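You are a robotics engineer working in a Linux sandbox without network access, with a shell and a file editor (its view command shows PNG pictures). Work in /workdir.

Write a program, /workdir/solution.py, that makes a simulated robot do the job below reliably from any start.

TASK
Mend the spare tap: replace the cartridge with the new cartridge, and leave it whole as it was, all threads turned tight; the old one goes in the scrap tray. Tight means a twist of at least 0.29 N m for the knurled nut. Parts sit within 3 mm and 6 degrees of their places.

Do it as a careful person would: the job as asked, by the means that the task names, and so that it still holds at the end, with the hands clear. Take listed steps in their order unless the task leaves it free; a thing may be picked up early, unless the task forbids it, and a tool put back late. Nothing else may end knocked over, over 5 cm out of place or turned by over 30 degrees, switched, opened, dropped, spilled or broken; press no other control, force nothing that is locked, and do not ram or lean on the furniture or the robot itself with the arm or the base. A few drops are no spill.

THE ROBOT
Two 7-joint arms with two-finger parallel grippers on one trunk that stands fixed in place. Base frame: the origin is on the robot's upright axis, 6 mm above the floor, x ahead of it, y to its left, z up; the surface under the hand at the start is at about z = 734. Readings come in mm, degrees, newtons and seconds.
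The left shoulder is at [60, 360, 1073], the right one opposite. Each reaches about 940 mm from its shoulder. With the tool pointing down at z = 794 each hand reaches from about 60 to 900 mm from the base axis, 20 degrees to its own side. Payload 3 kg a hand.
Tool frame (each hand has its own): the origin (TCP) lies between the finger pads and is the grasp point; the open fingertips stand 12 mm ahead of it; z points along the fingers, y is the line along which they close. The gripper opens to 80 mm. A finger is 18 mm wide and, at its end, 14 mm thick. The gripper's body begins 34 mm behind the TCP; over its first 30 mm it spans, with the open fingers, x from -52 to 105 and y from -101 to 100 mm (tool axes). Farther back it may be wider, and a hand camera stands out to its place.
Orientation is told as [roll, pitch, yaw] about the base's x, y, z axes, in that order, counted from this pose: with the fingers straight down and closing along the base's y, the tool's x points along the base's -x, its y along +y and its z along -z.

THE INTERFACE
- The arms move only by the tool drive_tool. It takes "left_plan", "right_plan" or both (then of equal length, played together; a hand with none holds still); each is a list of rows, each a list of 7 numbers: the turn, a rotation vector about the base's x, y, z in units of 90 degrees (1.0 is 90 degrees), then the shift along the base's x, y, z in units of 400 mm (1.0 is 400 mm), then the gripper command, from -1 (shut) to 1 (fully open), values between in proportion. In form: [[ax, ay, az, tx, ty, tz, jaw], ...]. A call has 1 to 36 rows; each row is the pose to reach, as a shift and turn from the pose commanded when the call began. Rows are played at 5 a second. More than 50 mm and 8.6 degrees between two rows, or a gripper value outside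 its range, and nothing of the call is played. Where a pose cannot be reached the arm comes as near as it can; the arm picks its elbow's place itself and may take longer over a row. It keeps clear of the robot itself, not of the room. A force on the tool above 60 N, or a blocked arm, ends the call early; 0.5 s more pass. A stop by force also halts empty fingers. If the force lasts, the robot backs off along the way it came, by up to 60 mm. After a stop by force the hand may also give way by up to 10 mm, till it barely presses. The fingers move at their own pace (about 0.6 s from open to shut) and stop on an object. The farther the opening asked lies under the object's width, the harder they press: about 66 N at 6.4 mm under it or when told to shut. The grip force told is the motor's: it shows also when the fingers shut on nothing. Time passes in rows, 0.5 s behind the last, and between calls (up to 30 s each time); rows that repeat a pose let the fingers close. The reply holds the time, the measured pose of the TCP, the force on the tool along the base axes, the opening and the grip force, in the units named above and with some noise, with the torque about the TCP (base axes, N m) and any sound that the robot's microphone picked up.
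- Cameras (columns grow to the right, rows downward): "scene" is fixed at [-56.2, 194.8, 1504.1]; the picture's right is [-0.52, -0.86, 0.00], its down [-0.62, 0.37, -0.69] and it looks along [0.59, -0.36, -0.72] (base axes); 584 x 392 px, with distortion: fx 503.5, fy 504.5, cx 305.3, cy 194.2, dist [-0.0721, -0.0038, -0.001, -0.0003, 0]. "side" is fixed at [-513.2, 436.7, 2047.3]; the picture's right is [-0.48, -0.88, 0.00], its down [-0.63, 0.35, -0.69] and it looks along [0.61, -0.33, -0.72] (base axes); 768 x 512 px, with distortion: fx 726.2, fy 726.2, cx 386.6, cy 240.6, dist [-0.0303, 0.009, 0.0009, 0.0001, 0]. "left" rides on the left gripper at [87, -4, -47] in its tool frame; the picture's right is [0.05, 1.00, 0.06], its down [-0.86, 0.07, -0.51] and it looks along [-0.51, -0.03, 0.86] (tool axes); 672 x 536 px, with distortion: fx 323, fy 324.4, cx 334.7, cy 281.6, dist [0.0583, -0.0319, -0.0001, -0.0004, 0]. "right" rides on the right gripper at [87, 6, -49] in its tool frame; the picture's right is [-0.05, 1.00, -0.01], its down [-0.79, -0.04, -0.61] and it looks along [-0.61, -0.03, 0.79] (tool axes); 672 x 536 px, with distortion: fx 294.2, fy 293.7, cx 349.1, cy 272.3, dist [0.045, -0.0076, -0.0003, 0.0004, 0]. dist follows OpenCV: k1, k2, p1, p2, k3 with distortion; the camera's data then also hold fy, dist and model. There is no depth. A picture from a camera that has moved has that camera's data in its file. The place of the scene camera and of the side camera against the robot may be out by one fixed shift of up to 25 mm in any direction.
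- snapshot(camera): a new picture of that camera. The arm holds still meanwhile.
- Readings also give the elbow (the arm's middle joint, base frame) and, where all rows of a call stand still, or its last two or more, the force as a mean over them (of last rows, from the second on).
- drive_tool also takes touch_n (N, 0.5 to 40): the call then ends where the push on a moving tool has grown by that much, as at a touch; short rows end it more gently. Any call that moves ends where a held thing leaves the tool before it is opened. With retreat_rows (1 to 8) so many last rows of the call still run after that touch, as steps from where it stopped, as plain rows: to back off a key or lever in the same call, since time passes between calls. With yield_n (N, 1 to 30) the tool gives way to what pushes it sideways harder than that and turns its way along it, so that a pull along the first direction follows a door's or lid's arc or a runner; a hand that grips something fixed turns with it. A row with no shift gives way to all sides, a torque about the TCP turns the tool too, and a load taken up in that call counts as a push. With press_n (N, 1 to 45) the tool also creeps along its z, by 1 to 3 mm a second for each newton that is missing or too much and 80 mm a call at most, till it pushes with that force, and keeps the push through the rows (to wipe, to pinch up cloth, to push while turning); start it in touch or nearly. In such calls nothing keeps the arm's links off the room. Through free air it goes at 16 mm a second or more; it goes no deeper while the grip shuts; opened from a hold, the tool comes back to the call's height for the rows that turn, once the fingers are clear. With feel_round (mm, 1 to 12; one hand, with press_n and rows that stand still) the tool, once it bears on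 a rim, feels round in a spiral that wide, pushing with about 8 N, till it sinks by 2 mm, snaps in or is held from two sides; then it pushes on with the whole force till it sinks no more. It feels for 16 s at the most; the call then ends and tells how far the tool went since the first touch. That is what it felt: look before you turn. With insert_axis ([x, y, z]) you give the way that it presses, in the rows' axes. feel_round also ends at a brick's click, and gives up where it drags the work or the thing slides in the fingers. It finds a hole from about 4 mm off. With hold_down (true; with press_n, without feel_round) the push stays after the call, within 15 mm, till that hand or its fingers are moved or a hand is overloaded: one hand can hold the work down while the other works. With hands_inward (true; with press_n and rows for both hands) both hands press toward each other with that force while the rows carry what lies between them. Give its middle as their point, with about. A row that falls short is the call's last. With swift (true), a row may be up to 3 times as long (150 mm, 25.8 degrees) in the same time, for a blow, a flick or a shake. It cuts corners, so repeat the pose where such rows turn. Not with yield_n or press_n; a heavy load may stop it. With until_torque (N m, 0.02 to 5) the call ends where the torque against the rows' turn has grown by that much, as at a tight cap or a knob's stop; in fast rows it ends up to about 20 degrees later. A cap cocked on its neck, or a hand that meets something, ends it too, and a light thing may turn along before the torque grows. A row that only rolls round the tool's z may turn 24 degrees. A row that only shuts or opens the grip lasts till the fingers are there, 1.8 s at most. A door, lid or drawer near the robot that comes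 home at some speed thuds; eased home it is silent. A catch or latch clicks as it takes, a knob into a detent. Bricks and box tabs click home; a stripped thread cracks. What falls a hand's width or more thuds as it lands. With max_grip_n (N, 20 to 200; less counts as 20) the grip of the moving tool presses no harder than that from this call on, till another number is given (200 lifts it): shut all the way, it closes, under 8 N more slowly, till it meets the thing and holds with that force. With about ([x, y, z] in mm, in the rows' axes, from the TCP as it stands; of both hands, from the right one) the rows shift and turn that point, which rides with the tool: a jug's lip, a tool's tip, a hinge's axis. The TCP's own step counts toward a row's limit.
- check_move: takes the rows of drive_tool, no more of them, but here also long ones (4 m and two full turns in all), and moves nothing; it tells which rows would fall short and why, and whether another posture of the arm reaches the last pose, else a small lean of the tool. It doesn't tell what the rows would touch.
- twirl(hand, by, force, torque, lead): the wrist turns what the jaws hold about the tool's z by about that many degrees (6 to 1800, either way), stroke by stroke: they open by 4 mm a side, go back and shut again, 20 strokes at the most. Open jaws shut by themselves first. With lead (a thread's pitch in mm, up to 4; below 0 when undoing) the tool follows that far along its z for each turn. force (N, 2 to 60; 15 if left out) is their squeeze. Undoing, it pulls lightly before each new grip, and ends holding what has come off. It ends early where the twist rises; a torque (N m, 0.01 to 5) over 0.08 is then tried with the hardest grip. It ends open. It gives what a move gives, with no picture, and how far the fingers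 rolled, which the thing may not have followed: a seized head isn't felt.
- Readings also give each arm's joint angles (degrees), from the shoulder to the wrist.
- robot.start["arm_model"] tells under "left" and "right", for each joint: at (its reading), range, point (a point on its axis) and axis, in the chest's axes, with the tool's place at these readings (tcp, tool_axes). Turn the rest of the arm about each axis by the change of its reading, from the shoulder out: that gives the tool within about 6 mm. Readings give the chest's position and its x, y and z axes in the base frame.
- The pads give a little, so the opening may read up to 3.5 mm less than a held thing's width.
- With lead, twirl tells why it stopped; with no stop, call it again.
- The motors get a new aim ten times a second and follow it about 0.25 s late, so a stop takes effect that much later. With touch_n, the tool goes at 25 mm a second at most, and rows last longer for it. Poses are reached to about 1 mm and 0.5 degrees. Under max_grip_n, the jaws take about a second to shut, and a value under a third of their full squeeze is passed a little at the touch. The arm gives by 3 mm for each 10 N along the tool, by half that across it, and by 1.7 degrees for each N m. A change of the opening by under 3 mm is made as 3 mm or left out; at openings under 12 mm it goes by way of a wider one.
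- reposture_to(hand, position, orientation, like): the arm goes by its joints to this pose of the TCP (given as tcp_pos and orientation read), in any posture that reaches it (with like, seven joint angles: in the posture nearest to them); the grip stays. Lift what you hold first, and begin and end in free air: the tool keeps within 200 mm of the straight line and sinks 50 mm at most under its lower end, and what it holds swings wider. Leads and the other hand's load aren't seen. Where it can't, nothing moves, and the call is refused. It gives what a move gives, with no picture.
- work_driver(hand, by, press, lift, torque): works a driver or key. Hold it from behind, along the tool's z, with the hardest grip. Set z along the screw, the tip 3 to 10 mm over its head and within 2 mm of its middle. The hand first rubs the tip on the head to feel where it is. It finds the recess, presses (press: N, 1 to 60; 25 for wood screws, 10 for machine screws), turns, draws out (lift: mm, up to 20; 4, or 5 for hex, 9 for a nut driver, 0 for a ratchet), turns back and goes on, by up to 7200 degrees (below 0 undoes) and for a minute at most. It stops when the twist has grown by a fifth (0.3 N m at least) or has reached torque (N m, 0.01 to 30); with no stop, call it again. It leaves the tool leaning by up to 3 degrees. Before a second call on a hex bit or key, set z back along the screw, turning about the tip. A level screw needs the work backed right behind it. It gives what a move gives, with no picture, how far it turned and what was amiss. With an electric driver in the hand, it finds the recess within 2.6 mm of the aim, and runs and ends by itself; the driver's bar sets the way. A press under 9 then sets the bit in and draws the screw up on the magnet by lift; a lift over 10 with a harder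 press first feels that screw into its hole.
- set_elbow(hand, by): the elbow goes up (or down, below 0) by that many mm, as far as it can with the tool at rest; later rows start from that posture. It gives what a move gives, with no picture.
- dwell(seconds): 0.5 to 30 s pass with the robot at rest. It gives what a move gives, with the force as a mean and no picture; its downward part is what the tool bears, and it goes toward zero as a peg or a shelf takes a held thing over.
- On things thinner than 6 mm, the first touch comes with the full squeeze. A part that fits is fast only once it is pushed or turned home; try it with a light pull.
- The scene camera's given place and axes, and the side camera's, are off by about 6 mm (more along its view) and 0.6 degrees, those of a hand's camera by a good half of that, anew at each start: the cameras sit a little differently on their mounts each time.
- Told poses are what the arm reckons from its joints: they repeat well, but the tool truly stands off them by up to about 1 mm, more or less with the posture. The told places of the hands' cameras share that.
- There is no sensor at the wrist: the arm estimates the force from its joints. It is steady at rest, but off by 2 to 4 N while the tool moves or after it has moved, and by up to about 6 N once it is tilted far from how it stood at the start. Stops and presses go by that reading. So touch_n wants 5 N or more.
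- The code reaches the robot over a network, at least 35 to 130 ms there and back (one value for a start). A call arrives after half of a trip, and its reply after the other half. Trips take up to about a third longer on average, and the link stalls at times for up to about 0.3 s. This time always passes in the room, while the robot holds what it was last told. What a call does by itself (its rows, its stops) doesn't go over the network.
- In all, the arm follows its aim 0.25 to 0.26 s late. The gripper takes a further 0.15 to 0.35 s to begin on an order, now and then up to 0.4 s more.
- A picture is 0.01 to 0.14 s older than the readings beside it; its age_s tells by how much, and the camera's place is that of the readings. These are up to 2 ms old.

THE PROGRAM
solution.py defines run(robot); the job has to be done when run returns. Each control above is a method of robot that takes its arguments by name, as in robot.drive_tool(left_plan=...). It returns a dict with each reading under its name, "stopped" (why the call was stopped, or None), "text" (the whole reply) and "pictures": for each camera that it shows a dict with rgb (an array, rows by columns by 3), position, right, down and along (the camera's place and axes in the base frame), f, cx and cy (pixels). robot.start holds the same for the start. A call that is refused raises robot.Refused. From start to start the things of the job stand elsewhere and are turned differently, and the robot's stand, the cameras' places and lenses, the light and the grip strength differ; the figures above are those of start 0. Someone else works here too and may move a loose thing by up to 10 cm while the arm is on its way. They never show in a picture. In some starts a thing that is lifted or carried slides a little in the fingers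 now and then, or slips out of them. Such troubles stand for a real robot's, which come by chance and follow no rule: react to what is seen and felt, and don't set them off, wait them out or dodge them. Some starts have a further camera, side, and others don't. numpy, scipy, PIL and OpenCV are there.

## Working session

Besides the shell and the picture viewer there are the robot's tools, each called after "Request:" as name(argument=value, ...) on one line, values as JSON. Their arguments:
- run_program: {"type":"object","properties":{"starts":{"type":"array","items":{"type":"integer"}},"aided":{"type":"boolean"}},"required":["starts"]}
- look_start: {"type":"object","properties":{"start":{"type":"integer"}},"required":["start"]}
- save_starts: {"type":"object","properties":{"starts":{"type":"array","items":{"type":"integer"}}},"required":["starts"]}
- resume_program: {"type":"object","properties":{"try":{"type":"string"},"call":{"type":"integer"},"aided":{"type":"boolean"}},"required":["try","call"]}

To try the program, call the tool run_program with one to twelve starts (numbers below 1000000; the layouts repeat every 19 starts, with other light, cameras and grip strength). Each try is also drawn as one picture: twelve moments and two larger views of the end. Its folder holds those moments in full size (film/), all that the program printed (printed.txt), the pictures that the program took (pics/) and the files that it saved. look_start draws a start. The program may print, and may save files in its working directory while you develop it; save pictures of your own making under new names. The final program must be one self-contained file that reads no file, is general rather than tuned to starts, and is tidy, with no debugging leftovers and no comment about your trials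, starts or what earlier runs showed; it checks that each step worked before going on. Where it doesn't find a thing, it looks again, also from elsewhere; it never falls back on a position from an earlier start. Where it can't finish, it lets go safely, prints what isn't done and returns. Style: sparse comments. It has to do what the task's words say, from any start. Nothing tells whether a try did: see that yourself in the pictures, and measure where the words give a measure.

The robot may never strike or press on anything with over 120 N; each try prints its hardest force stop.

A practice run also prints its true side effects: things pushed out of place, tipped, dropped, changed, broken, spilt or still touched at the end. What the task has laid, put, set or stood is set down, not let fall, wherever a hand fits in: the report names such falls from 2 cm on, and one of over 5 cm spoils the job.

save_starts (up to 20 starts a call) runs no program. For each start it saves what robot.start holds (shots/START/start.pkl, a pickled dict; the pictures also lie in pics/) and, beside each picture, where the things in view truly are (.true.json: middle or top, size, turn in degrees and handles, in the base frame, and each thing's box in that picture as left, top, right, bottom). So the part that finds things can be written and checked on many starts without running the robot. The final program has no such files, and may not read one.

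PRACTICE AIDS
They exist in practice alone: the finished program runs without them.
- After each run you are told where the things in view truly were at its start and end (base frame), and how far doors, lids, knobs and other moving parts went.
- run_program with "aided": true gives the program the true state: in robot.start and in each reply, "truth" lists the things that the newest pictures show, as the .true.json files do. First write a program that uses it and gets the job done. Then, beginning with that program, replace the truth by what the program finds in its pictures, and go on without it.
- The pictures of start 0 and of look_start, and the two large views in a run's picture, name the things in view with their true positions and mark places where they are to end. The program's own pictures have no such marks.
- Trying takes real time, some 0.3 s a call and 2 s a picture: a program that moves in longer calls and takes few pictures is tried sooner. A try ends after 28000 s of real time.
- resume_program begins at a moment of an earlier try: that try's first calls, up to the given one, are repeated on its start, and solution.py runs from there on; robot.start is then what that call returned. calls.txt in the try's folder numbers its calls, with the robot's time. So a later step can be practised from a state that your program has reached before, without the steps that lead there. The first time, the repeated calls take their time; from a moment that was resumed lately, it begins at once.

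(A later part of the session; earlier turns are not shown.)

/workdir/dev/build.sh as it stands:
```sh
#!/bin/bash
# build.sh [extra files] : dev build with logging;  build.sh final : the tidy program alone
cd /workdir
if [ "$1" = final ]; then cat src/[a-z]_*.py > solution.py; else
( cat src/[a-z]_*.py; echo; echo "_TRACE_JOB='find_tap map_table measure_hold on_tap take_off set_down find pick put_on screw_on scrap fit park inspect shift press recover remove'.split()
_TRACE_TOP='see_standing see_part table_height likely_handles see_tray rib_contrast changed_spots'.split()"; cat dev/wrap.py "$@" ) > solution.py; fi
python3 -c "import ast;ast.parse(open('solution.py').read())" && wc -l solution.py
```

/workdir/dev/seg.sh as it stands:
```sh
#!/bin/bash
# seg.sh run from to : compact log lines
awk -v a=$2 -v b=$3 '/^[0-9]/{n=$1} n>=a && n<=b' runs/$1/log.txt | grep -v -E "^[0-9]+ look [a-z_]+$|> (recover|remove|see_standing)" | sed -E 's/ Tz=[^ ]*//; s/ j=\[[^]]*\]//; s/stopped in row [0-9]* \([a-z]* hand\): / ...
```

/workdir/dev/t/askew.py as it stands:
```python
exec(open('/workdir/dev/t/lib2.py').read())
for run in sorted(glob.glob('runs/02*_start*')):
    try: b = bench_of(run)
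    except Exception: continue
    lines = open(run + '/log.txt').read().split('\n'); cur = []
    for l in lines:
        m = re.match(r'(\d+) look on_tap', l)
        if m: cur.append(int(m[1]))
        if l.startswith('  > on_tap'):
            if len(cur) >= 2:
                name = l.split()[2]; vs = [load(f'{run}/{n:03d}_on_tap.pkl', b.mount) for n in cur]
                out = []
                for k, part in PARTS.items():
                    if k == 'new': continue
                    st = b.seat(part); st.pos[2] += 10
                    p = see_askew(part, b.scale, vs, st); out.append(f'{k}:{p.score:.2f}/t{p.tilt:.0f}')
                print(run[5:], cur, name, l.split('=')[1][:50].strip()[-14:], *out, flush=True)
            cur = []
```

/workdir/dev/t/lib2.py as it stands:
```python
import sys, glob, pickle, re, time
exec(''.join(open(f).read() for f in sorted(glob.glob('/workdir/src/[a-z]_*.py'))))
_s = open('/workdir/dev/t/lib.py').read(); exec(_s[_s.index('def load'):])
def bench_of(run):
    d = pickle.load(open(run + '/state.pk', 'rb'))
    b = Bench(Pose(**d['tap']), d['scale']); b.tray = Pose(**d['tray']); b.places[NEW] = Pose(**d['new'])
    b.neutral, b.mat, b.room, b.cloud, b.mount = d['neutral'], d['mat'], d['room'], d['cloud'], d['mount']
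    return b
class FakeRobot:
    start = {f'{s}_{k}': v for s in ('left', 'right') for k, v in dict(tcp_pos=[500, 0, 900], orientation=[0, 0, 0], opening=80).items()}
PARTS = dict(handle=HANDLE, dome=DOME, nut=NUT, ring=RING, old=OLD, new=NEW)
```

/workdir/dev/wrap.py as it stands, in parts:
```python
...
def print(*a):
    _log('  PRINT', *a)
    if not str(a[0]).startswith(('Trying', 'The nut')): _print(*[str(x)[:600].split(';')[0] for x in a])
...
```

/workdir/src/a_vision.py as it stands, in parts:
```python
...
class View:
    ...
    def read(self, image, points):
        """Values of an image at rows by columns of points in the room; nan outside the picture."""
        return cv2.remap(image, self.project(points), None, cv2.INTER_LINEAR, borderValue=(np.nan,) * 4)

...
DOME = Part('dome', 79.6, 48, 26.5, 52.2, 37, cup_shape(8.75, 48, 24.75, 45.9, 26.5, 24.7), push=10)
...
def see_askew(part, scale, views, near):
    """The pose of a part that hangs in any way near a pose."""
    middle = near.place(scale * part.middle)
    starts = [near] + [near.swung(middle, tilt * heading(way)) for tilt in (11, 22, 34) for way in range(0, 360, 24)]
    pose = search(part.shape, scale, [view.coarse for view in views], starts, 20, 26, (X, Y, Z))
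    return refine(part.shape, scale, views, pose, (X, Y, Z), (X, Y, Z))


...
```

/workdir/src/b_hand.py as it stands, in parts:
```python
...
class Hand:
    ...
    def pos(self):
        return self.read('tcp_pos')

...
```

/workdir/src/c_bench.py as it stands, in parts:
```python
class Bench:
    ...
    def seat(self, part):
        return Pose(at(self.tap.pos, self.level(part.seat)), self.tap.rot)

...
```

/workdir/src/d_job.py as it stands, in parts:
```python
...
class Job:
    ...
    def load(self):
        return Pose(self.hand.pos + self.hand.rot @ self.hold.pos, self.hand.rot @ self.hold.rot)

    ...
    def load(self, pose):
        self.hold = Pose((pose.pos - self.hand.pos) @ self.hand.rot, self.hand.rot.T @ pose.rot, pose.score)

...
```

```bash
cd /workdir && cat > dev/t/ask2.py <<'EOF'
exec(open('/workdir/dev/t/lib2.py').read())
for run, ns in (('runs/030_start74',(90,94,98)),('runs/030_start75',(83,87,91))):
    b = bench_of(run)
    vs = [load(f'{run}/{n:03d}_on_tap.pkl', b.mount) for n in ns]
    st = b.seat(DOME); st.pos[2] += 20
    t=time.time()
    p = see_askew(DOME, b.scale, vs, st)
    print(run, p.pos - b.seat(DOME).pos, p.tilt, p.score, time.time()-t)
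EOF
export OMP_NUM_THREADS=1 OPENBLAS_NUM_THREADS=1; sed -i 's/st.pos\[2\] += 10/st.pos[2] += 20/; s/runs\/02\*_start\*/runs\/0[23][089]_start*/' dev/t/askew.py; python3 dev/t/ask2.py & timeout 560 python3 dev/t/askew.py; wait; echo "_PARTS,_RATE,_SEED,_TIP=(HANDLE,DOME,NUT,RING,OLD,NEW),0.33,1,2" > /tmp/cfg.py; dev/build.sh /tmp/cfg.py dev/drops.py
```

```text
runs/030_start74 [ 1.18948846  3.25499353 35.66686433] 33.80559252255219 0.34048959612846375 17.33843183517456
runs/030_start75 [ 1.92120878 -0.75542536 29.3953311 ] 33.03374668003065 0.40307432413101196 11.846294164657593
020_start15 [57, 59, 61] handle  handle:0.12/t33 dome:0.40/t0 nut:0.18/t7 ring:0.15/t36 old:0.14/t37
020_start15 [269, 273] ring s0.33> dz -1.4 handle:0.12/t37 dome:0.14/t35 nut:0.13/t11 ring:0.45/t1 old:0.34/t2
020_start15 [480, 482, 484] handle  handle:0.12/t33 dome:0.41/t0 nut:0.20/t11 ring:0.16/t29 old:0.15/t35
020_start19 [194, 198, 202] new  handle:0.10/t11 dome:0.12/t36 nut:0.17/t23 ring:0.18/t34 old:0.18/t36
020_start22 [201, 205, 209] new  handle:0.12/t36 dome:0.12/t39 nut:0.19/t21 ring:0.19/t35 old:0.19/t34
1689 solution.py
```

Request:
run_program(starts=[74,75,66,78,79,80,81,82], aided=true)

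```text
start 74: the program ran to its end; ended at 1682 s after 770 calls; force stops 1, the hardest at 61 N; side effects: none; picture: runs/031_start74/film.png
truly, at the start (base frame, mm): new cartridge middle [572.0, 162.0, 783.0], turned -83.0 degrees; cover dome middle [575.0, -39.0, 852.0], turned -92.0 degrees; mixer handle middle [540.0, -38.0, 896.0], turned -92.0 degrees; scrap top [608.0, -187.0, 747.0], turned -87.0 degrees; scrap tray middle [608.0, -187.0, 755.0], turned -87.0 degrees; cream gift box right inner wall middle [530.0, 220.0, 744.0], turned to 0.0 degrees (shut 90.0, open 0.0); cream gift box right back ear middle [623.0, 280.0, 744.0], turned to 0.0 degrees (shut 90.0, open 0.0); pink soap bottle middle [739.0, -352.0, 792.0], turned -45.0 degrees; cream gift box right wall top middle [534.0, 252.0, 744.0], turned to 0.0 degrees (shut 90.0, open 0.0); cream gift box right lid wing middle [710.0, 279.0, 744.0], turned to 0.0 degrees (shut 90.0, open 0.0); cream gift box right outer wall middle [539.0, 284.0, 744.0], turned to -0.0 degrees (shut 90.0, open 0.0); palm brush middle [505.0, -391.0, 777.0], turned -89.0 degrees; green soap bottle middle [674.0, -438.0, 792.0], turned -97.0 degrees; spare tap leaflet middle [870.0, -6.0, 876.0], turned -107.0 degrees; pink pump head middle [579.0, -408.0, 753.0], turned -125.0 degrees; cream gift box right front ear middle [457.0, 303.0, 744.0], turned to -0.0 degrees (shut 90.0, open 0.0)
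truly, at the end (base frame, mm): new cartridge middle [574.0, -39.0, 854.0], turned -91.0 degrees; cover dome middle [575.0, -39.0, 852.0], turned -116.0 degrees; mixer handle middle [540.0, -39.0, 896.0], turned -90.0 degrees; cartridge middle [601.0, -176.0, 787.0], turned 113.0 degrees; scrap top [609.0, -190.0, 747.0], turned -86.0 degrees; palm brush middle [505.0, -391.0, 777.0], turned -89.0 degrees; drip grid middle [503.0, -609.0, 755.0], turned -80.0 degrees; cream gift box front wall middle [472.0, 417.0, 744.0], turned to 0.0 degrees (shut 90.0, open 0.0)
truly, parts that move: cream gift box right inner wall turns from 90 (shut) to 0 (open) degrees: 0 at the start, 0 to 0 on the way, 0 at the end; cream gift box right back ear turns from 90 (shut) to 0 (open) degrees: 0 at the start, 0 to 0 on the way, 0 at the end; cream gift box right wall top turns from 90 (shut) to 0 (open) degrees: 0 at the start, 0 to 0 on the way, 0 at the end; cream gift box right lid wing turns from 90 (shut) to 0 (open) degrees: 0 at the start, 0 to 0 on the way, 0 at the end; cream gift box right outer wall turns from 90 (shut) to 0 (open) degrees: -0 at the start, -0 to -0 on the way, -0 at the end; cream gift box right front ear turns from 90 (shut) to 0 (open) degrees: -0 at the start, -0 to -0 on the way, -0 at the end; cream gift box back wall turns from 90 (shut) to 0 (open) degrees: -0 at the start, -0 to -0 on the way, -0 at the end; cream gift box lid turns from 90 (shut) to 0 (open) degrees: -0 at the start, -0 to -0 on the way, -0 at the end
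The tap is mended.
calls 770 t 1682.2 cpu 480

start 75: the program ran to its end; ended at 1083 s after 570 calls; force stops 0; side effects: none; picture: runs/031_start75/film.png
truly, at the start (base frame, mm): new cartridge middle [433.0, 328.0, 771.0], turned 89.0 degrees; cover dome middle [431.0, 106.0, 832.0], turned -83.0 degrees; mixer handle middle [401.0, 102.0, 870.0], turned -83.0 degrees; scrap top [491.0, -49.0, 739.0], turned -78.0 degrees; scrap tray middle [491.0, -49.0, 748.0], turned -78.0 degrees; spare tap leaflet middle [678.0, 162.0, 868.0], turned -90.0 degrees; palm brush middle [422.0, -242.0, 770.0], turned -116.0 degrees; cream gift box right lid wing middle [478.0, 437.0, 736.0], turned to 0.0 degrees (shut 90.0, open 0.0); cream gift box tuck flap middle [601.0, 478.0, 736.0], turned to -0.0 degrees (shut 90.0, open 0.0); pink soap bottle middle [636.0, -190.0, 784.0], turned -68.0 degrees; pink pump head middle [537.0, -231.0, 746.0], turned -74.0 degrees; cream gift box lid middle [535.0, 523.0, 736.0], turned to -0.0 degrees (shut 90.0, open 0.0); cream gift box right back ear middle [400.0, 475.0, 736.0], turned to 0.0 degrees (shut 90.0, open 0.0); cream gift box back wall middle [465.0, 570.0, 736.0], turned to -0.0 degrees (shut 90.0, open 0.0); green soap bottle middle [602.0, -289.0, 784.0], turned -77.0 degrees
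truly, at the end (base frame, mm): new cartridge middle [430.0, 105.0, 834.0], turned -84.0 degrees; cover dome middle [431.0, 106.0, 832.0], turned -145.0 degrees; mixer handle middle [401.0, 102.0, 870.0], turned -84.0 degrees; cartridge middle [488.0, -50.0, 775.0], turned -84.0 degrees; scrap top [491.0, -49.0, 739.0], turned -78.0 degrees; cream gift box right outer wall middle [326.0, 516.0, 736.0], turned to -0.0 degrees (shut 90.0, open 0.0); cream gift box right wall top middle [308.0, 490.0, 736.0], turned to 0.0 degrees (shut 90.0, open 0.0); cream gift box right front ear middle [260.0, 570.0, 736.0], turned to -0.0 degrees (shut 90.0, open 0.0); cream gift box right inner wall middle [290.0, 463.0, 736.0], turned to 0.0 degrees (shut 90.0, open 0.0); cream gift box right back ear middle [400.0, 475.0, 736.0], turned to 0.0 degrees (shut 90.0, open 0.0); cream gift box middle [395.0, 618.0, 736.0], turned -124.0 degrees; cream gift box front wall middle [324.0, 666.0, 736.0], turned to 0.0 degrees (shut 90.0, open 0.0); cream gift box back wall middle [465.0, 570.0, 736.0], turned to -0.0 degrees (shut 90.0, open 0.0); drip grid middle [475.0, -433.0, 746.0], turned -83.0 degrees
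truly, parts that move: cream gift box right lid wing turns from 90 (shut) to 0 (open) degrees: 0 at the start, 0 to 0 on the way, 0 at the end; cream gift box tuck flap turns from 90 (shut) to 0 (open) degrees: -0 at the start, -0 to -0 on the way, -0 at the end; cream gift box lid turns from 90 (shut) to 0 (open) degrees: -0 at the start, -0 to -0 on the way, -0 at the end; cream gift box right back ear turns from 90 (shut) to 0 (open) degrees: 0 at the start, 0 to 0 on the way, 0 at the end; cream gift box back wall turns from 90 (shut) to 0 (open) degrees: -0 at the start, -0 to -0 on the way, -0 at the end; cream gift box right inner wall turns from 90 (shut) to 0 (open) degrees: 0 at the start, 0 to 0 on the way, 0 at the end; cream gift box right wall top turns from 90 (shut) to 0 (open) degrees: 0 at the start, 0 to 0 on the way, 0 at the end; cream gift box right outer wall turns from 90 (shut) to 0 (open) degrees: -0 at the start, -0 to -0 on the way, -0 at the end
The tap is mended.
calls 570 t 1083.3 cpu 129

start 66: the program ran to its end; ended at 2159 s after 999 calls; force stops 0; side effects: mx nut on the floor; mx nut was dropped, not set down; mx cartridge was dropped, not set down; picture: runs/031_start66/film.png
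truly, at the start (base frame, mm): new cartridge middle [617.0, 56.0, 778.0], turned -154.0 degrees; cover dome middle [551.0, 84.0, 847.0], turned -89.0 degrees; mixer handle middle [516.0, 83.0, 891.0], turned -89.0 degrees; scrap top [564.0, -76.0, 741.0], turned -86.0 degrees; cream gift box right front ear middle [517.0, 412.0, 738.0], turned to -0.0 degrees (shut 90.0, open 0.0); cream gift box right inner wall middle [625.0, 435.0, 738.0], turned to 0.0 degrees (shut 90.0, open 0.0); cream gift box right wall top middle [600.0, 454.0, 738.0], turned to 0.0 degrees (shut 90.0, open 0.0); spare tap leaflet middle [825.0, 157.0, 870.0], turned -75.0 degrees; cream gift box right outer wall middle [574.0, 474.0, 738.0], turned to -0.0 degrees (shut 90.0, open 0.0); palm brush middle [488.0, -234.0, 770.0], turned -68.0 degrees; scrap tray middle [564.0, -76.0, 749.0], turned -86.0 degrees; cream gift box front wall middle [425.0, 482.0, 738.0], turned to 0.0 degrees (shut 90.0, open 0.0); cream gift box right back ear middle [619.0, 545.0, 738.0], turned to 0.0 degrees (shut 90.0, open 0.0); pink pump head middle [592.0, -268.0, 748.0], turned -98.0 degrees; green soap bottle middle [673.0, -324.0, 786.0], turned -97.0 degrees; pink soap bottle middle [748.0, -229.0, 786.0], turned -111.0 degrees
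truly, at the end (base frame, mm): new cartridge middle [549.0, 84.0, 849.0], turned -89.0 degrees; thrust ring middle [550.0, 84.0, 853.0], turned -69.0 degrees; cover dome middle [635.0, 150.0, 766.0], turned -131.0 degrees; mixer handle middle [509.0, 277.0, 755.0], turned -149.0 degrees; cartridge middle [551.0, -81.0, 781.0], turned -91.0 degrees; scrap top [555.0, -83.0, 741.0], turned -84.0 degrees; cream gift box left front ear middle [335.0, 553.0, 738.0], turned to -0.0 degrees (shut 90.0, open 0.0); cream gift box left outer wall middle [380.0, 624.0, 738.0], turned to -0.0 degrees (shut 90.0, open 0.0); cream gift box left wall top middle [355.0, 644.0, 738.0], turned to 0.0 degrees (shut 90.0, open 0.0); cream gift box front wall middle [425.0, 482.0, 738.0], turned to 0.0 degrees (shut 90.0, open 0.0); cream gift box left inner wall middle [330.0, 663.0, 738.0], turned to 0.0 degrees (shut 90.0, open 0.0); cream gift box middle [477.0, 549.0, 738.0], turned -38.0 degrees; drip grid middle [512.0, -521.0, 749.0], turned -71.0 degrees
truly, parts that move: cream gift box right front ear turns from 90 (shut) to 0 (open) degrees: -0 at the start, -0 to -0 on the way, -0 at the end; cream gift box right inner wall turns from 90 (shut) to 0 (open) degrees: 0 at the start, 0 to 0 on the way, 0 at the end; cream gift box right wall top turns from 90 (shut) to 0 (open) degrees: 0 at the start, 0 to 0 on the way, 0 at the end; cream gift box right outer wall turns from 90 (shut) to 0 (open) degrees: -0 at the start, -0 to -0 on the way, -0 at the end; cream gift box front wall turns from 90 (shut) to 0 (open) degrees: 0 at the start, 0 to 0 on the way, 0 at the end; cream gift box right back ear turns from 90 (shut) to 0 (open) degrees: 0 at the start, 0 to 0 on the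 way, 0 at the end; cream gift box left front ear turns from 90 (shut) to 0 (open) degrees: -0 at the start, -0 to -0 on the way, -0 at the end; cream gift box back wall turns from 90 (shut) to 0 (open) degrees: -0 at the start, -0 to -0 on the way, -0 at the end
Not done: fit the nut
calls 999 t 2159.3 cpu 442

start 78: the program ran to its end; ended at 1261 s after 567 calls; force stops 0; side effects: none; picture: runs/031_start78/film.png
truly, at the start (base frame, mm): new cartridge middle [627.0, 93.0, 771.0], turned 101.0 degrees; cover dome middle [506.0, 62.0, 839.0], turned -94.0 degrees; mixer handle middle [472.0, 65.0, 881.0], turned -94.0 degrees; scrap top [536.0, -85.0, 736.0], turned -84.0 degrees; pink soap bottle middle [605.0, -248.0, 781.0], turned -110.0 degrees; cream gift box right inner wall middle [560.0, 339.0, 733.0], turned to 0.0 degrees (shut 90.0, open 0.0); green soap bottle middle [664.0, -347.0, 781.0], turned -119.0 degrees; cream gift box right wall top middle [552.0, 370.0, 733.0], turned to 0.0 degrees (shut 90.0, open 0.0); scrap tray middle [536.0, -85.0, 744.0], turned -84.0 degrees; cream gift box right outer wall middle [543.0, 401.0, 733.0], turned to -0.0 degrees (shut 90.0, open 0.0); cream gift box right back ear middle [622.0, 431.0, 733.0], turned to 0.0 degrees (shut 90.0, open 0.0); cream gift box right front ear middle [460.0, 387.0, 733.0], turned to -0.0 degrees (shut 90.0, open 0.0); spare tap leaflet middle [798.0, 86.0, 865.0], turned -105.0 degrees; cream gift box right lid wing middle [703.0, 464.0, 733.0], turned to 0.0 degrees (shut 90.0, open 0.0); palm brush middle [396.0, -270.0, 767.0], turned -101.0 degrees; pink pump head middle [505.0, -387.0, 743.0], turned -66.0 degrees
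truly, at the end (base frame, mm): new cartridge middle [505.0, 62.0, 841.0], turned -94.0 degrees; cover dome middle [506.0, 62.0, 839.0], turned -94.0 degrees; mixer handle middle [472.0, 64.0, 881.0], turned -93.0 degrees; cartridge middle [536.0, -85.0, 775.0], turned -98.0 degrees; scrap top [536.0, -85.0, 736.0], turned -84.0 degrees; drip grid middle [417.0, -556.0, 744.0], turned -120.0 degrees; cream gift box left front ear middle [400.0, 609.0, 733.0], turned to -0.0 degrees (shut 90.0, open 0.0); cream gift box front wall middle [429.0, 497.0, 733.0], turned to 0.0 degrees (shut 90.0, open 0.0)
truly, parts that move: cream gift box right inner wall turns from 90 (shut) to 0 (open) degrees: 0 at the start, 0 to 0 on the way, 0 at the end; cream gift box right wall top turns from 90 (shut) to 0 (open) degrees: 0 at the start, 0 to 0 on the way, 0 at the end; cream gift box right outer wall turns from 90 (shut) to 0 (open) degrees: -0 at the start, -0 to -0 on the way, -0 at the end; cream gift box right back ear turns from 90 (shut) to 0 (open) degrees: 0 at the start, 0 to 0 on the way, 0 at the end; cream gift box right front ear turns from 90 (shut) to 0 (open) degrees: -0 at the start, -0 to -0 on the way, -0 at the end; cream gift box right lid wing turns from 90 (shut) to 0 (open) degrees: 0 at the start, 0 to 0 on the way, 0 at the end; cream gift box back wall turns from 90 (shut) to 0 (open) degrees: -0 at the start, -0 to -0 on the way, -0 at the end; cream gift box front wall turns from 90 (shut) to 0 (open) degrees: 0 at the start, 0 to 0 on the way, 0 at the end
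The tap is mended.
calls 567 t 1260.6 cpu 343

start 79: the program ran to its end; ended at 714 s after 387 calls; force stops 0; side effects: none; picture: runs/031_start79/film.png
truly, at the start (base frame, mm): new cartridge middle [363.0, -65.0, 768.0], turned 7.0 degrees; cover dome middle [516.0, -79.0, 833.0], turned -93.0 degrees; mixer handle middle [483.0, -78.0, 874.0], turned -93.0 degrees; scrap top [543.0, -220.0, 734.0], turned -90.0 degrees; pink soap bottle middle [587.0, -437.0, 779.0], turned -49.0 degrees; palm brush middle [514.0, -384.0, 765.0], turned -106.0 degrees; green soap bottle middle [686.0, -497.0, 779.0], turned -136.0 degrees; scrap tray middle [543.0, -220.0, 742.0], turned -90.0 degrees; pink pump head middle [479.0, -524.0, 741.0], turned -90.0 degrees; cream gift box right inner wall middle [466.0, 213.0, 731.0], turned to 0.0 degrees (shut 90.0, open 0.0); cream gift box right wall top middle [472.0, 245.0, 731.0], turned to 0.0 degrees (shut 90.0, open 0.0); spare tap leaflet middle [746.0, -67.0, 863.0], turned -95.0 degrees; cream gift box right outer wall middle [478.0, 276.0, 731.0], turned to -0.0 degrees (shut 90.0, open 0.0); cream gift box right front ear middle [397.0, 300.0, 731.0], turned to -0.0 degrees (shut 90.0, open 0.0); cream gift box right back ear middle [562.0, 268.0, 731.0], turned to 0.0 degrees (shut 90.0, open 0.0); soap holder middle [615.0, -657.0, 746.0], turned -104.0 degrees
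truly, at the end (base frame, mm): new cartridge middle [515.0, -80.0, 836.0], turned -93.0 degrees; thrust ring middle [419.0, -47.0, 735.0], turned -104.0 degrees; knurled nut middle [431.0, -218.0, 748.0], turned -90.0 degrees; cover dome middle [576.0, 26.0, 754.0], turned -65.0 degrees; mixer handle middle [485.0, 78.0, 746.0], turned -89.0 degrees; cartridge middle [540.0, -219.0, 772.0], turned -94.0 degrees; scrap top [543.0, -220.0, 734.0], turned -90.0 degrees; cream gift box left front ear middle [442.0, 526.0, 731.0], turned to -0.0 degrees (shut 90.0, open 0.0); pink pump head middle [479.0, -524.0, 741.0], turned -90.0 degrees; cream gift box front wall middle [419.0, 413.0, 731.0], turned to 0.0 degrees (shut 90.0, open 0.0)
truly, parts that move: cream gift box right inner wall turns from 90 (shut) to 0 (open) degrees: 0 at the start, 0 to 0 on the way, 0 at the end; cream gift box right wall top turns from 90 (shut) to 0 (open) degrees: 0 at the start, 0 to 0 on the way, 0 at the end; cream gift box right outer wall turns from 90 (shut) to 0 (open) degrees: -0 at the start, -0 to -0 on the way, -0 at the end; cream gift box right front ear turns from 90 (shut) to 0 (open) degrees: -0 at the start, -0 to -0 on the way, -0 at the end; cream gift box right back ear turns from 90 (shut) to 0 (open) degrees: 0 at the start, 0 to 0 on the way, 0 at the end; cream gift box front wall turns from 90 (shut) to 0 (open) degrees: 0 at the start, 0 to 0 on the way, 0 at the end; cream gift box back wall turns from 90 (shut) to 0 (open) degrees: -0 at the start, -0 to -0 on the way, -0 at the end; cream gift box right lid wing turns from 90 (shut) to 0 (open) degrees: 0 at the start, 0 to 0 on the way, 0 at the end
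Not done: fit the ring
calls 387 t 713.5 cpu 116

start 80: the program ran to its end; ended at 1431 s after 665 calls; force stops 0; side effects: none; picture: runs/031_start80/film.png
truly, at the start (base frame, mm): new cartridge middle [545.0, 134.0, 776.0], turned 140.0 degrees; cover dome middle [484.0, 20.0, 839.0], turned -93.0 degrees; mixer handle middle [452.0, 22.0, 879.0], turned -93.0 degrees; scrap top [502.0, -143.0, 743.0], turned -86.0 degrees; pink soap bottle middle [624.0, -304.0, 788.0], turned -88.0 degrees; palm brush middle [475.0, -293.0, 776.0], turned -131.0 degrees; scrap tray middle [502.0, -143.0, 751.0], turned -86.0 degrees; green soap bottle middle [652.0, -405.0, 788.0], turned -88.0 degrees
truly, at the end (base frame, mm): new cartridge middle [482.0, 20.0, 842.0], turned -94.0 degrees; cover dome middle [484.0, 20.0, 839.0], turned -83.0 degrees; mixer handle middle [452.0, 23.0, 879.0], turned -94.0 degrees; cartridge middle [500.0, -140.0, 780.0], turned -133.0 degrees; scrap top [502.0, -143.0, 743.0], turned -86.0 degrees; cream gift box right front ear middle [372.0, 523.0, 740.0], turned to -0.0 degrees (shut 90.0, open 0.0); drip grid middle [417.0, -519.0, 749.0], turned -88.0 degrees; cream gift box front wall middle [422.0, 626.0, 740.0], turned to 0.0 degrees (shut 90.0, open 0.0); cream gift box right outer wall middle [444.0, 479.0, 740.0], turned to -0.0 degrees (shut 90.0, open 0.0); cream gift box right wall top middle [429.0, 450.0, 740.0], turned to 0.0 degrees (shut 90.0, open 0.0); cream gift box middle [498.0, 589.0, 740.0], turned -116.0 degrees
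truly, parts that move: cream gift box right inner wall turns from 90 (shut) to 0 (open) degrees: 0 at the start, 0 to 0 on the way, 0 at the end; cream gift box right wall top turns from 90 (shut) to 0 (open) degrees: 0 at the start, 0 to 0 on the way, 0 at the end; cream gift box right back ear turns from 90 (shut) to 0 (open) degrees: 0 at the start, 0 to 0 on the way, 0 at the end; cream gift box right outer wall turns from 90 (shut) to 0 (open) degrees: -0 at the start, -0 to -0 on the way, -0 at the end; cream gift box right lid wing turns from 90 (shut) to 0 (open) degrees: 0 at the start, 0 to 0 on the way, 0 at the end; cream gift box right front ear turns from 90 (shut) to 0 (open) degrees: -0 at the start, -0 to -0 on the way, -0 at the end; cream gift box tuck flap turns from 90 (shut) to 0 (open) degrees: -0 at the start, -0 to -0 on the way, -0 at the end; cream gift box lid turns from 90 (shut) to 0 (open) degrees: -0 at the start, -0 to -0 on the way, -0 at the end
The tap is mended.
calls 665 t 1431.2 cpu 362

start 81: the program ran to its end; ended at 1002 s after 567 calls; force stops 0; side effects: none; picture: runs/031_start81/film.png
truly, at the start (base frame, mm): new cartridge middle [503.0, 185.0, 772.0], turned -9.0 degrees; cover dome middle [419.0, 48.0, 836.0], turned -85.0 degrees; mixer handle middle [387.0, 45.0, 877.0], turned -85.0 degrees; scrap top [475.0, -96.0, 738.0], turned -99.0 degrees; pink soap bottle middle [580.0, -252.0, 783.0], turned -90.0 degrees; green soap bottle middle [635.0, -364.0, 783.0], turned -92.0 degrees; spare tap leaflet middle [679.0, 128.0, 866.0], turned -82.0 degrees; pink pump head middle [481.0, -321.0, 744.0], turned -57.0 degrees; palm brush middle [409.0, -285.0, 766.0], turned -68.0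 degrees; scrap tray middle [475.0, -96.0, 746.0], turned -99.0 degrees; soap set leaflet middle [828.0, -445.0, 866.0], turned -80.0 degrees
truly, at the end (base frame, mm): new cartridge middle [418.0, 48.0, 839.0], turned -85.0 degrees; cover dome middle [419.0, 48.0, 836.0], turned 107.0 degrees; mixer handle middle [387.0, 46.0, 877.0], turned -86.0 degrees; cartridge middle [471.0, -96.0, 776.0], turned -91.0 degrees; scrap top [475.0, -96.0, 738.0], turned -99.0 degrees; cream gift box back wall middle [383.0, 577.0, 735.0], turned to -0.0 degrees (shut 90.0, open 0.0); cream gift box right outer wall middle [305.0, 449.0, 735.0], turned to -0.0 degrees (shut 90.0, open 0.0); cream gift box right back ear middle [389.0, 462.0, 735.0], turned to 0.0 degrees (shut 90.0, open 0.0); drip grid middle [421.0, -478.0, 745.0], turned -87.0 degrees; cream gift box right wall top middle [308.0, 417.0, 735.0], turned to 0.0 degrees (shut 90.0, open 0.0); cream gift box lid middle [466.0, 583.0, 735.0], turned to -0.0 degrees (shut 90.0, open 0.0); cream gift box right inner wall middle [310.0, 385.0, 735.0], turned to 0.0 degrees (shut 90.0, open 0.0); cream gift box right lid wing middle [474.0, 480.0, 735.0], turned to 0.0 degrees (shut 90.0, open 0.0)
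truly, parts that move: cream gift box right inner wall turns from 90 (shut) to 0 (open) degrees: 0 at the start, 0 to 0 on the way, 0 at the end; cream gift box right wall top turns from 90 (shut) to 0 (open) degrees: 0 at the start, 0 to 0 on the way, 0 at the end; cream gift box right back ear turns from 90 (shut) to 0 (open) degrees: 0 at the start, 0 to 0 on the way, 0 at the end; cream gift box right lid wing turns from 90 (shut) to 0 (open) degrees: 0 at the start, 0 to 0 on the way, 0 at the end; cream gift box right outer wall turns from 90 (shut) to 0 (open) degrees: -0 at the start, -0 to -0 on the way, -0 at the end; cream gift box right front ear turns from 90 (shut) to 0 (open) degrees: -0 at the start, -0 to -0 on the way, -0 at the end; cream gift box back wall turns from 90 (shut) to 0 (open) degrees: -0 at the start, -0 to -0 on the way, -0 at the end; cream gift box lid turns from 90 (shut) to 0 (open) degrees: -0 at the start, -0 to -0 on the way, -0 at the end
The tap is mended.
calls 567 t 1001.7 cpu 132

start 82: the program ran to its end; ended at 1346 s after 665 calls; force stops 0; side effects: none; picture: runs/031_start82/film.png
truly, at the start (base frame, mm): new cartridge middle [348.0, 27.0, 783.0], turned -114.0 degrees; cover dome middle [457.0, -40.0, 852.0], turned -86.0 degrees; mixer handle middle [422.0, -43.0, 896.0], turned -86.0 degrees; scrap top [492.0, -177.0, 746.0], turned -82.0 degrees; spare tap leaflet middle [658.0, 15.0, 875.0], turned -82.0 degrees; palm brush middle [485.0, -363.0, 779.0], turned -44.0 degrees; scrap tray middle [492.0, -177.0, 755.0], turned -82.0 degrees; pink soap bottle middle [645.0, -335.0, 791.0], turned -94.0 degrees; cream gift box right inner wall middle [416.0, 287.0, 744.0],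 turned to 0.0 degrees (shut 90.0, open 0.0); pink pump head middle [494.0, -463.0, 753.0], turned -136.0 degrees; green soap bottle middle [657.0, -441.0, 791.0], turned -82.0 degrees; cream gift box right wall top middle [405.0, 317.0, 744.0], turned to 0.0 degrees (shut 90.0, open 0.0)
truly, at the end (base frame, mm): new cartridge middle [455.0, -41.0, 854.0], turned -87.0 degrees; cover dome middle [457.0, -40.0, 852.0], turned -15.0 degrees; mixer handle middle [422.0, -41.0, 896.0], turned -89.0 degrees; cartridge middle [488.0, -178.0, 787.0], turned -81.0 degrees; scrap top [492.0, -177.0, 746.0], turned -82.0 degrees; drip grid middle [439.0, -657.0, 753.0], turned -61.0 degrees; pink pump head middle [494.0, -463.0, 753.0], turned -136.0 degrees; palm brush middle [485.0, -363.0, 779.0], turned -44.0 degrees
truly, parts that move: cream gift box right inner wall turns from 90 (shut) to 0 (open) degrees: 0 at the start, 0 to 0 on the way, 0 at the end; cream gift box right wall top turns from 90 (shut) to 0 (open) degrees: 0 at the start, 0 to 0 on the way, 0 at the end; cream gift box right outer wall turns from 90 (shut) to 0 (open) degrees: -0 at the start, -0 to -0 on the way, -0 at the end; cream gift box right back ear turns from 90 (shut) to 0 (open) degrees: 0 at the start, 0 to 0 on the way, 0 at the end; cream gift box right front ear turns from 90 (shut) to 0 (open) degrees: -0 at the start, -0 to -0 on the way, -0 at the end; cream gift box right lid wing turns from 90 (shut) to 0 (open) degrees: 0 at the start, 0 to 0 on the way, 0 at the end; cream gift box back wall turns from 90 (shut) to 0 (open) degrees: -0 at the start, -0 to -0 on the way, -0 at the end; cream gift box front wall turns from 90 (shut) to 0 (open) degrees: 0 at the start,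 0 to 0 on the way, 0 at the end
The tap is mended.
calls 665 t 1346.1 cpu 196
```

```bash
cd /workdir && python3 dev/ev.py runs/031_* 2>&1 | cut -c1-160 | head -130
```

```text
== runs/031_start66
69 ** DROP dome park [30, 10, 166]
97 find(1) dome = <[616,166,766] y-40 t90 s0.34> TRUE [635,150,766] y-41 t90
215 ** DROP new put_on [65, -27, 111]
243 find(1) new = <[610,78,756] y-171 t90 s0.49> TRUE [650,86,754] y-172 t90
264 !! shift new ('it slipped out of the fingers') TRUE [668,63,756] y7 t90
292 find(1) new = <[627,56,756] y7 t90 s0.51> TRUE [668,63,756] y7 t90
320 shifted new TRUE [397,9,778] y-72 t0
329 find(1) new = <[397,7,738] y-71 s0.52> TRUE [397,9,778] y-72 t0
361 ** DROP ring put_on [-86, -112, 166]
389 find(1) ring = <[474,-19,738] y0 s0.58> TRUE [474,-19,742] y-40 t0
417 shifted ring TRUE [647,0,742] y16 t0
425 find(1) ring = <[647,0,738] y0 s0.59> TRUE [647,0,742] y16 t0
457 ** DROP nut put_on [-69, 57, 165]
497 find(3) nut = <[553,-68,765] y94 t69 s0.27> TRUE [532,178,762] y-38 t90
587 find(11) nut = <[520,163,763] y51 t90 s0.27> TRUE [532,178,762] y-38 t90
608 shifted nut TRUE [450,-26,761] y-28 t167
616 find(1) nut = <[447,-29,776] y-180 t180 s0.46> TRUE [450,-26,761] y-28 t167
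628 !! shift nut ('it slipped out of the fingers') TRUE [406,-32,758] y-45 t175
663 find(2) nut = <[405,-30,776] y-180 t180 s0.46> TRUE [405,-31,756] y-45 t180
669 find(1) nut = <[405,-30,776] y-180 t180 s0.46> TRUE [405,-31,756] y-45 t180
683 !! park None ('it slipped out of the fingers')
776 find(10) nut = <[553,-69,765] y95 t69 s0.26> TRUE [948,-113,22] y87 t90
812 find(4) nut = <[553,-68,765] y94 t69 s0.26> TRUE [948,-113,22] y87 t90
821 !! shift nut ('the fingers did not close on it') TRUE [948,-113,22] y87 t90
854 find(3) nut = <[553,-68,764] y95 t69 s0.27> TRUE [948,-113,22] y87 t90
979 find(1) nut = <[552,-69,764] y91 t69 s0.24> TRUE [948,-113,22] y87 t90
== runs/031_start74
74 ** DROP dome park [6, 9, 164]
194 ** DROP old park [4, -33, 110]
284 find(9) old = <[560,-120,763] y0 t90 s0.24> TRUE [600,-121,763] y-178 t90
311 shifted old TRUE [600,-121,763] y-178 t90
402 find(10) old = <[560,-124,765] y-175 t90 s0.27> TRUE [600,-121,763] y-178 t90
420 !! shift old ('the fingers met something') TRUE [600,-121,763] y-178 t90
431 find(1) old = <[560,-123,764] y-142 t85 s0.23> TRUE [600,-121,763] y-178 t90
458 shifted old TRUE [601,-176,787] y-157 t0
466 find(1) old = <[600,-177,748] y-157 s0.29> TRUE [601,-176,787] y-157 t0
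484 ** DROP new put_on [-2, 153, 109]
512 find(1) new = <[602,140,763] y48 t90 s0.44> TRUE [626,172,762] y48 t90
538 shifted new TRUE [492,-167,783] y-2 t0
546 find(1) new = <[493,-168,745] y0 s0.43> TRUE [492,-167,783] y-2 t0
591 !! pick ring ('the fingers met something') TRUE [463,120,748] y6 t0
601 find(1) ring = <[463,118,745] y0 s0.44> TRUE [463,119,748] y6 t0
627 !! pick nut ('it was no longer there') TRUE [414,74,762] y1 t0
637 find(1) nut = <[414,72,745] y0 s0.51> TRUE [414,74,762] y1 t0
693 find(1) dome = <[646,49,745] y0 s0.35> TRUE [645,50,768] y-10 t0
722 find(1) handle = <[541,46,745] y-60 s0.49> TRUE [523,77,760] y-59 t0
742 shifted handle TRUE [553,103,760] y-54 t0
== runs/031_start75
71 ** DROP dome park [11, -5, 147]
246 ** DROP ring put_on [-43, -127, 148]
281 find(1) ring = <[441,13,736] y0 s0.52> TRUE [441,14,739] y29 t180
310 shifted ring TRUE [365,14,739] y22 t180
320 find(1) ring = <[365,13,736] y0 s0.57> TRUE [365,14,739] y22 t180
340 shifted ring TRUE [338,-5,740] y60 t178
348 find(1) ring = <[337,-5,736] y0 s0.57> TRUE [338,-5,740] y60 t178
380 ** DROP nut put_on [42, 88, 193]
422 find(2) nut = <[414,368,736] y0 s0.59> TRUE [414,369,752] y153 t0
430 find(1) nut = <[414,368,736] y0 s0.59> TRUE [414,369,752] y153 t0
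492 find(1) dome = <[503,69,736] y0 s0.40> TRUE [503,70,757] y88 t0
== runs/031_start78
52 ** DROP handle park [-2, 114, 131]
81 find(1) handle = <[520,155,764] y-42 t154 s0.47> TRUE [548,129,759] y-43 t155
280 ** DROP nut put_on [62, 75, 162]
308 find(1) nut = <[656,212,769] y-180 t180 s0.48> TRUE [657,212,751] y-97 t180
335 shifted nut TRUE [351,-72,756] y178 t90
344 find(1) nut = <[331,-71,756] y-2 t90 s0.59> TRUE [351,-72,756] y178 t90
364 shifted nut TRUE [430,-67,751] y-115 t0
373 find(1) nut = <[430,-66,731] y0 s0.67> TRUE [430,-67,751] y-115 t0
478 find(1) handle = <[520,165,752] y85 t90 s0.38> TRUE [553,145,748] y85 t90
500 shifted handle TRUE [533,232,748] y-145 t90
508 find(1) handle = <[537,194,752] y-144 t90 s0.35> TRUE [533,232,748] y-145 t90
528 shifted handle TRUE [431,-22,749] y-100 t0
== runs/031_start79
145 ** DROP ring park [-33, -39, 156]
178 find(1) ring = <[419,-45,730] y0 s0.43> TRUE [419,-47,735] y-14 t0
291 shifted ring TRUE [419,-47,735] y-14 t0
307 !! shift ring ('it slipped out of the fingers') TRUE [419,-47,735] y-14 t0
326 !! shift ring ('the fingers met something') TRUE [419,-47,735] y-14 t0
337 !! shift ring ('neither hand can get at it') TRUE [419,-47,735] y-14 t0
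== runs/031_start80
51 ** DROP handle park [27, -3, 155]
79 find(1) handle = <[695,19,766] y87 t171 s0.51> TRUE [699,53,752] y87 t171
202 ** DROP old park [7, -55, 104]
259 find(3) old = <[473,-72,755] y20 t90 s0.31> TRUE [437,-84,755] y21 t90
283 shifted old TRUE [500,-140,780] y-43 t0
328 ** DROP ring put_on [-22, 119, 63]
362 find(1) ring = <[427,169,738] y0 s0.55> TRUE [426,170,743] y-55 t0
467 ** DROP dome put_on [46, 19, 155]
506 find(2) dome = <[687,78,747] y113 t20 s0.33> TRUE [685,90,767] y16 t13
512 find(1) dome = <[689,86,744] y12 t12 s0.48> TRUE [685,90,767] y16 t13
533 shifted dome TRUE [580,35,762] y-140 t0
541 find(1) dome = <[580,34,738] y0 s0.46> TRUE [580,35,762] y-140 t0
570 find(1) handle = <[696,18,764] y85 t176 s0.48> TRUE [698,52,751] y86 t176
583 !! shift handle ('the fingers met something') TRUE [698,52,751] y86 t176
617 shifted handle TRUE [433,137,755] y132 t0
626 find(1) handle = <[412,160,738] y132 s0.55> TRUE [433,137,755] y132 t0
== runs/031_start81
143 ** DROP ring park [1, 1, 156]
221 !! put_on ('it slipped out of the fingers')
251 find(1) new = <[502,183,734] y-93 s0.50> TRUE [502,183,772] y84 t0
465 !! put_on ('it slipped out of the fingers')
495 find(1) dome = <[504,67,734] y0 s0.43> TRUE [504,68,757] y28 t0
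== runs/031_start82
71 ** DROP dome park [-22, -45, 167]
99 find(1) dome = <[355,-226,792] y-180 t180 s0.37> TRUE [364,-221,775] y137 t160
145 ** DROP nut park [-20, 36, 167]
181 find(2) nut = <[390,32,766] y103 t90 s0.37> TRUE [457,-40,850] y177 t0
195 ** DROP ring park [50, 140, 152]
224 find(1) ring = <[506,101,741] y0 s0.50> TRUE [457,-40,859] y4 t0
268 ** DROP new put_on [-51, 30, 112]
296 find(1) new = <[424,32,760] y-71 t90 s0.39> TRUE ?
323 shifted new TRUE ?
414 find(3) nut = <[320,14,766] y106 t90 s0.45> TRUE [457,-40,850] y177 t0
422 !! shift nut ('the fingers met something') TRUE [457,-40,850] y177 t0
433 find(1) nut = <[319,14,766] y106 t90 s0.48> TRUE [457,-40,850] y177 t0
455 shifted nut TRUE [457,-40,850] y177 t0
550 shifted dome TRUE [355,87,771] y16 t90
559 find(1) dome = <[330,81,771] y15 t90 s0.30> TRUE [355,87,771] y16 t90
580 shifted dome TRUE [382,-170,768] y82 t0
```

```bash
cd /workdir && dev/seg.sh 031_start79 268 340 170 | cut -c1-170
```

```text
 > find ring = <[420.1,-45.6,730.2] y0.0 s0.54> 
269 l sightings p=[415.6,-6.9,917.3] o=[0.0,0.3,-165.4] F=[1.5,2.6,-0.6] w=30.8 g=0
270 l sightings p=[414.2,7.7,917.3] o=[-0.2,0.4,131.5] F=[-1.6,0.8,0.9] w=30.8 g=0
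 > find nut = <[415.0,7.8,730.2] y131.6 s0.64> 
274 l lift p=[414.1,7.8,917.2] o=[-0.3,0.5,-93.1] F=[-2.0,0.9,0.1] w=57.8 g=0
275 l lift p=[414.6,7.3,813.2] o=[-0.3,0.5,-93.4] F=[1.1,1.2,2.0] w=57.8 g=0
276 l grasp p=[414.6,7.3,813.3] o=[-0.3,0.5,-93.4] F=[1.1,1.2,1.9] w=57.8 g=0
277 l grasp p=[415.3,8.3,814.3] o=[0.4,-0.1,-93.4] F=[0.7,2.2,0.6] w=57.8 g=0
278 l grasp p=[414.9,7.5,813.0] o=[-0.3,-0.1,-93.4] F=[-0.7,0.6,0.0] w=57.8 g=0
279 l grasp p=[414.3,7.5,758.1] o=[-0.3,-0.1,-93.4] F=[0.2,0.7,0.3] w=57.8 g=0
280 l clamp p=[414.4,7.6,758.2] o=[-0.3,-0.1,-93.4] F=[0.0,0.8,0.1] w=46.2 g=52 nut:[414,6,748] y41 t0
281 l lift p=[414.4,7.8,813.4] o=[-0.3,-0.1,-93.4] F=[1.8,1.8,-1.9] w=46.2 g=52 nut:[414,7,803] y41 t0
283 l park p=[414.5,7.4,914.5] o=[-0.4,-0.1,-93.4] F=[1.4,3.6,-2.1] w=46.2 g=52 nut:[414,7,905] y41 t0
284 l park p=[431.6,-216.8,914.5] o=[-0.3,0.3,-134.4] F=[0.2,2.8,-0.9] w=46.2 g=52 nut:[431,-217,905] y0 t1
285 l park p=[431.3,-216.0,807.8] o=[-0.2,0.2,-134.3] F=[0.3,2.5,0.5] w=46.2 g=52 nut:[431,-217,798] y0 t1
286 l set_down p=[431.8,-216.3,777.7] o=[-0.2,0.2,-134.3] F=[-0.2,2.1,0.9] w=45.9 g=52 nut:[431,-217,768] y0 t1
 > measure_hold = True nut<[-0.9,0.2,-27.9] y-135.0 s0.61>
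288 l set_down p=[431.6,-216.6,757.8] o=[0.0,0.0,-134.4] F=[0.4,2.5,1.7] w=45.9 g=52 TOUCH nut:[431,-218,748] y0 t0
289 l release p=[431.6,-216.5,757.8] o=[0.0,0.0,-134.4] F=[0.1,2.9,1.5] w=68.0 g=0
291 l release p=[431.2,-216.1,802.9] o=[0.0,0.0,-134.4] F=[-0.7,0.2,-1.4] w=68.0 g=0
 > set_down 730.15 = 
 > park [0.00 0.00] <[420.1,-45.6,730.2] y0.0 s0.54> = 
 > shift ring = 
292 l sightings p=[431.4,-215.8,917.8] o=[0.0,-0.1,-134.4] F=[0.4,2.1,-1.4] w=68.0 g=0
293 l sightings p=[420.2,-45.1,917.8] o=[-0.4,-0.1,0.2] F=[-0.4,-0.6,1.1] w=68.0 g=0
 > find ring = <[419.8,-45.5,730.2] y0.0 s0.59> 
295 l sightings p=[505.1,26.4,917.9] o=[-0.4,0.0,-75.5] F=[0.3,1.6,-0.9] w=68.0 g=0
 > find handle = <[504.9,26.8,730.2] y-76.6 s0.65> 
299 l lift p=[501.7,30.2,918.4] o=[-0.1,0.1,133.3] F=[1.3,2.9,-0.5] w=51.0 g=0
300 l lift p=[502.4,30.8,918.2] o=[-0.2,4.8,133.4] F=[-1.9,1.5,0.4] w=51.0 g=0
301 l lift p=[501.5,31.0,802.9] o=[-0.3,5.1,133.4] F=[0.3,1.4,1.8] w=51.0 g=0
302 l grasp p=[501.6,30.9,803.0] o=[-0.3,5.1,133.4] F=[0.2,1.3,1.7] w=51.0 g=0
303 l grasp p=[501.6,29.6,803.0] o=[0.2,5.1,133.5] F=[0.6,1.4,0.8] w=51.0 g=0
304 l grasp p=[501.7,30.9,801.8] o=[-0.1,4.7,133.4] F=[0.2,2.4,0.6] w=51.0 g=0
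305 l grasp p=[504.6,26.1,748.3] o=[-0.1,5.2,133.4] F=[-0.3,0.7,0.7] w=51.0 g=0
306 l clamp p=[504.6,26.1,748.4] o=[-0.1,5.2,133.4] F=[-0.3,0.6,0.7] w=40.2 g=52
307 l lift p=[501.4,29.7,803.6] o=[-0.1,5.2,133.3] F=[-0.9,2.5,1.7] w=0.0 g=27 the held thing left the tool handle:[486,66,754] y154 t92
 !! shift ring Mishap('it slipped out of the fingers')
 PRINT Trying to fit the ring: it slipped out of the fingers.
308 l recover p=[501.4,29.7,803.6] o=[-0.1,5.2,133.3] F=[-0.9,2.5,1.7] w=15.1 g=0 handle:[485,78,746] y1 t90
309 l recover p=[498.5,32.6,843.7] o=[-0.1,5.3,133.3] F=[-0.8,2.5,-1.9] w=15.1 g=0
310 l recover p=[498.6,32.4,843.6] o=[-0.1,5.1,133.3] F=[-1.8,0.3,-1.9] w=79.9 g=0
311 l inspect p=[498.9,32.8,918.3] o=[0.0,5.1,133.4] F=[-1.9,3.3,-0.4] w=79.9 g=0
312 l inspect p=[498.7,32.7,918.4] o=[0.1,0.2,133.4] F=[0.5,1.3,0.4] w=79.9 g=0
313 l inspect p=[419.1,-45.6,917.9] o=[0.0,0.0,144.5] F=[1.5,1.9,-1.5] w=79.9 g=0
315 l inspect p=[420.0,-45.2,918.2] o=[0.0,-0.1,-95.3] F=[0.6,2.6,0.8] w=79.9 g=0
317 l inspect p=[420.2,-45.2,918.1] o=[0.2,0.3,24.6] F=[-0.7,2.8,0.5] w=79.9 g=0
 > see_part ring 0.99 [ ] [[419.8,-45.5,730.2]] = <[419.8,-45.3,730.2] y0.0 s0.40> 
 > inspect ring [419.8,-45.5,734.5] = <[419.8,-45.3,730.2] y0.0 s0.40> 
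 > find ring = <[419.8,-45.3,730.2] y0.0 s0.40> 
321 l lift p=[415.0,-27.0,917.7] o=[0.0,-0.1,-75.3] F=[-1.1,0.7,-0.1] w=44.0 g=0
322 l lift p=[415.0,-26.8,918.2] o=[0.1,-20.0,-75.1] F=[0.2,-0.4,0.2] w=44.0 g=0
323 l lift p=[414.5,-26.8,798.0] o=[0.1,-19.9,-75.1] F=[-1.2,1.9,2.3] w=44.0 g=0
324 l grasp p=[414.5,-26.9,798.1] o=[0.1,-19.9,-75.1] F=[-1.1,1.8,2.3] w=44.0 g=0
325 l grasp p=[419.3,-42.9,752.3] o=[0.0,-20.0,-75.2] F=[-0.1,2.4,1.6] w=44.0 g=0 TOUCH
326 l grasp p=[419.4,-43.3,752.1] o=[0.0,-20.4,-75.3] F=[-0.6,0.2,0.9] w=44.0 g=0 TOUCH
 !! shift ring Mishap('the fingers met something')
 PRINT Trying to fit the ring: the fingers met something.
327 l recover p=[419.2,-43.5,752.7] o=[0.2,-19.7,-74.9] F=[-2.2,1.5,1.7] w=59.1 g=0
328 l recover p=[415.2,-29.9,789.7] o=[0.2,-19.7,-74.8] F=[-2.0,1.7,1.3] w=59.1 g=0
329 l recover p=[415.3,-29.9,789.6] o=[0.2,-19.7,-74.8] F=[-1.9,1.7,1.2] w=79.9 g=0
330 l inspect p=[415.2,-30.2,917.4] o=[0.2,-19.7,-74.8] F=[-0.4,2.3,1.4] w=79.9 g=0
331 l inspect p=[415.4,-29.9,917.9] o=[0.2,0.8,-74.9] F=[1.9,2.3,0.6] w=79.9 g=0
332 l inspect p=[419.9,-45.5,918.0] o=[0.3,0.5,25.1] F=[-0.2,3.3,1.1] w=79.9 g=0
334 l inspect p=[419.5,-46.0,918.2] o=[0.1,0.7,-95.1] F=[-0.7,1.9,-2.1] w=79.9 g=0
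336 l inspect p=[419.8,-45.0,917.6] o=[0.1,0.4,144.7] F=[-2.2,1.0,0.9] w=79.9 g=0
 > see_part ring 0.99 [ ] [[419.8,-45.3,730.2]] = <[419.8,-45.3,730.2] y0.0 s0.41> 
 > inspect ring [419.8,-45.3,734.5] = <[419.8,-45.3,730.2] y0.0 s0.41> 
 > find ring = <[419.8,-45.3,730.2] y0.0 s0.41> 
 !! shift ring Mishap('neither hand can get at it')
 PRINT Trying to fit the ring: neither hand can get at it.
338 l recover p=[419.8,-45.0,917.7] o=[0.1,0.4,144.8] F=[-2.3,1.0,0.8] w=79.9 g=0
339 l recover p=[419.2,-45.4,958.2] o=[0.1,0.5,144.8] F=[1.1,3.9,-0.6] w=79.9 g=0
340 l recover p=[419.1,-45.5,958.0] o=[0.1,0.4,144.8] F=[1.2,3.9,-0.5] w=79.9 g=0
```

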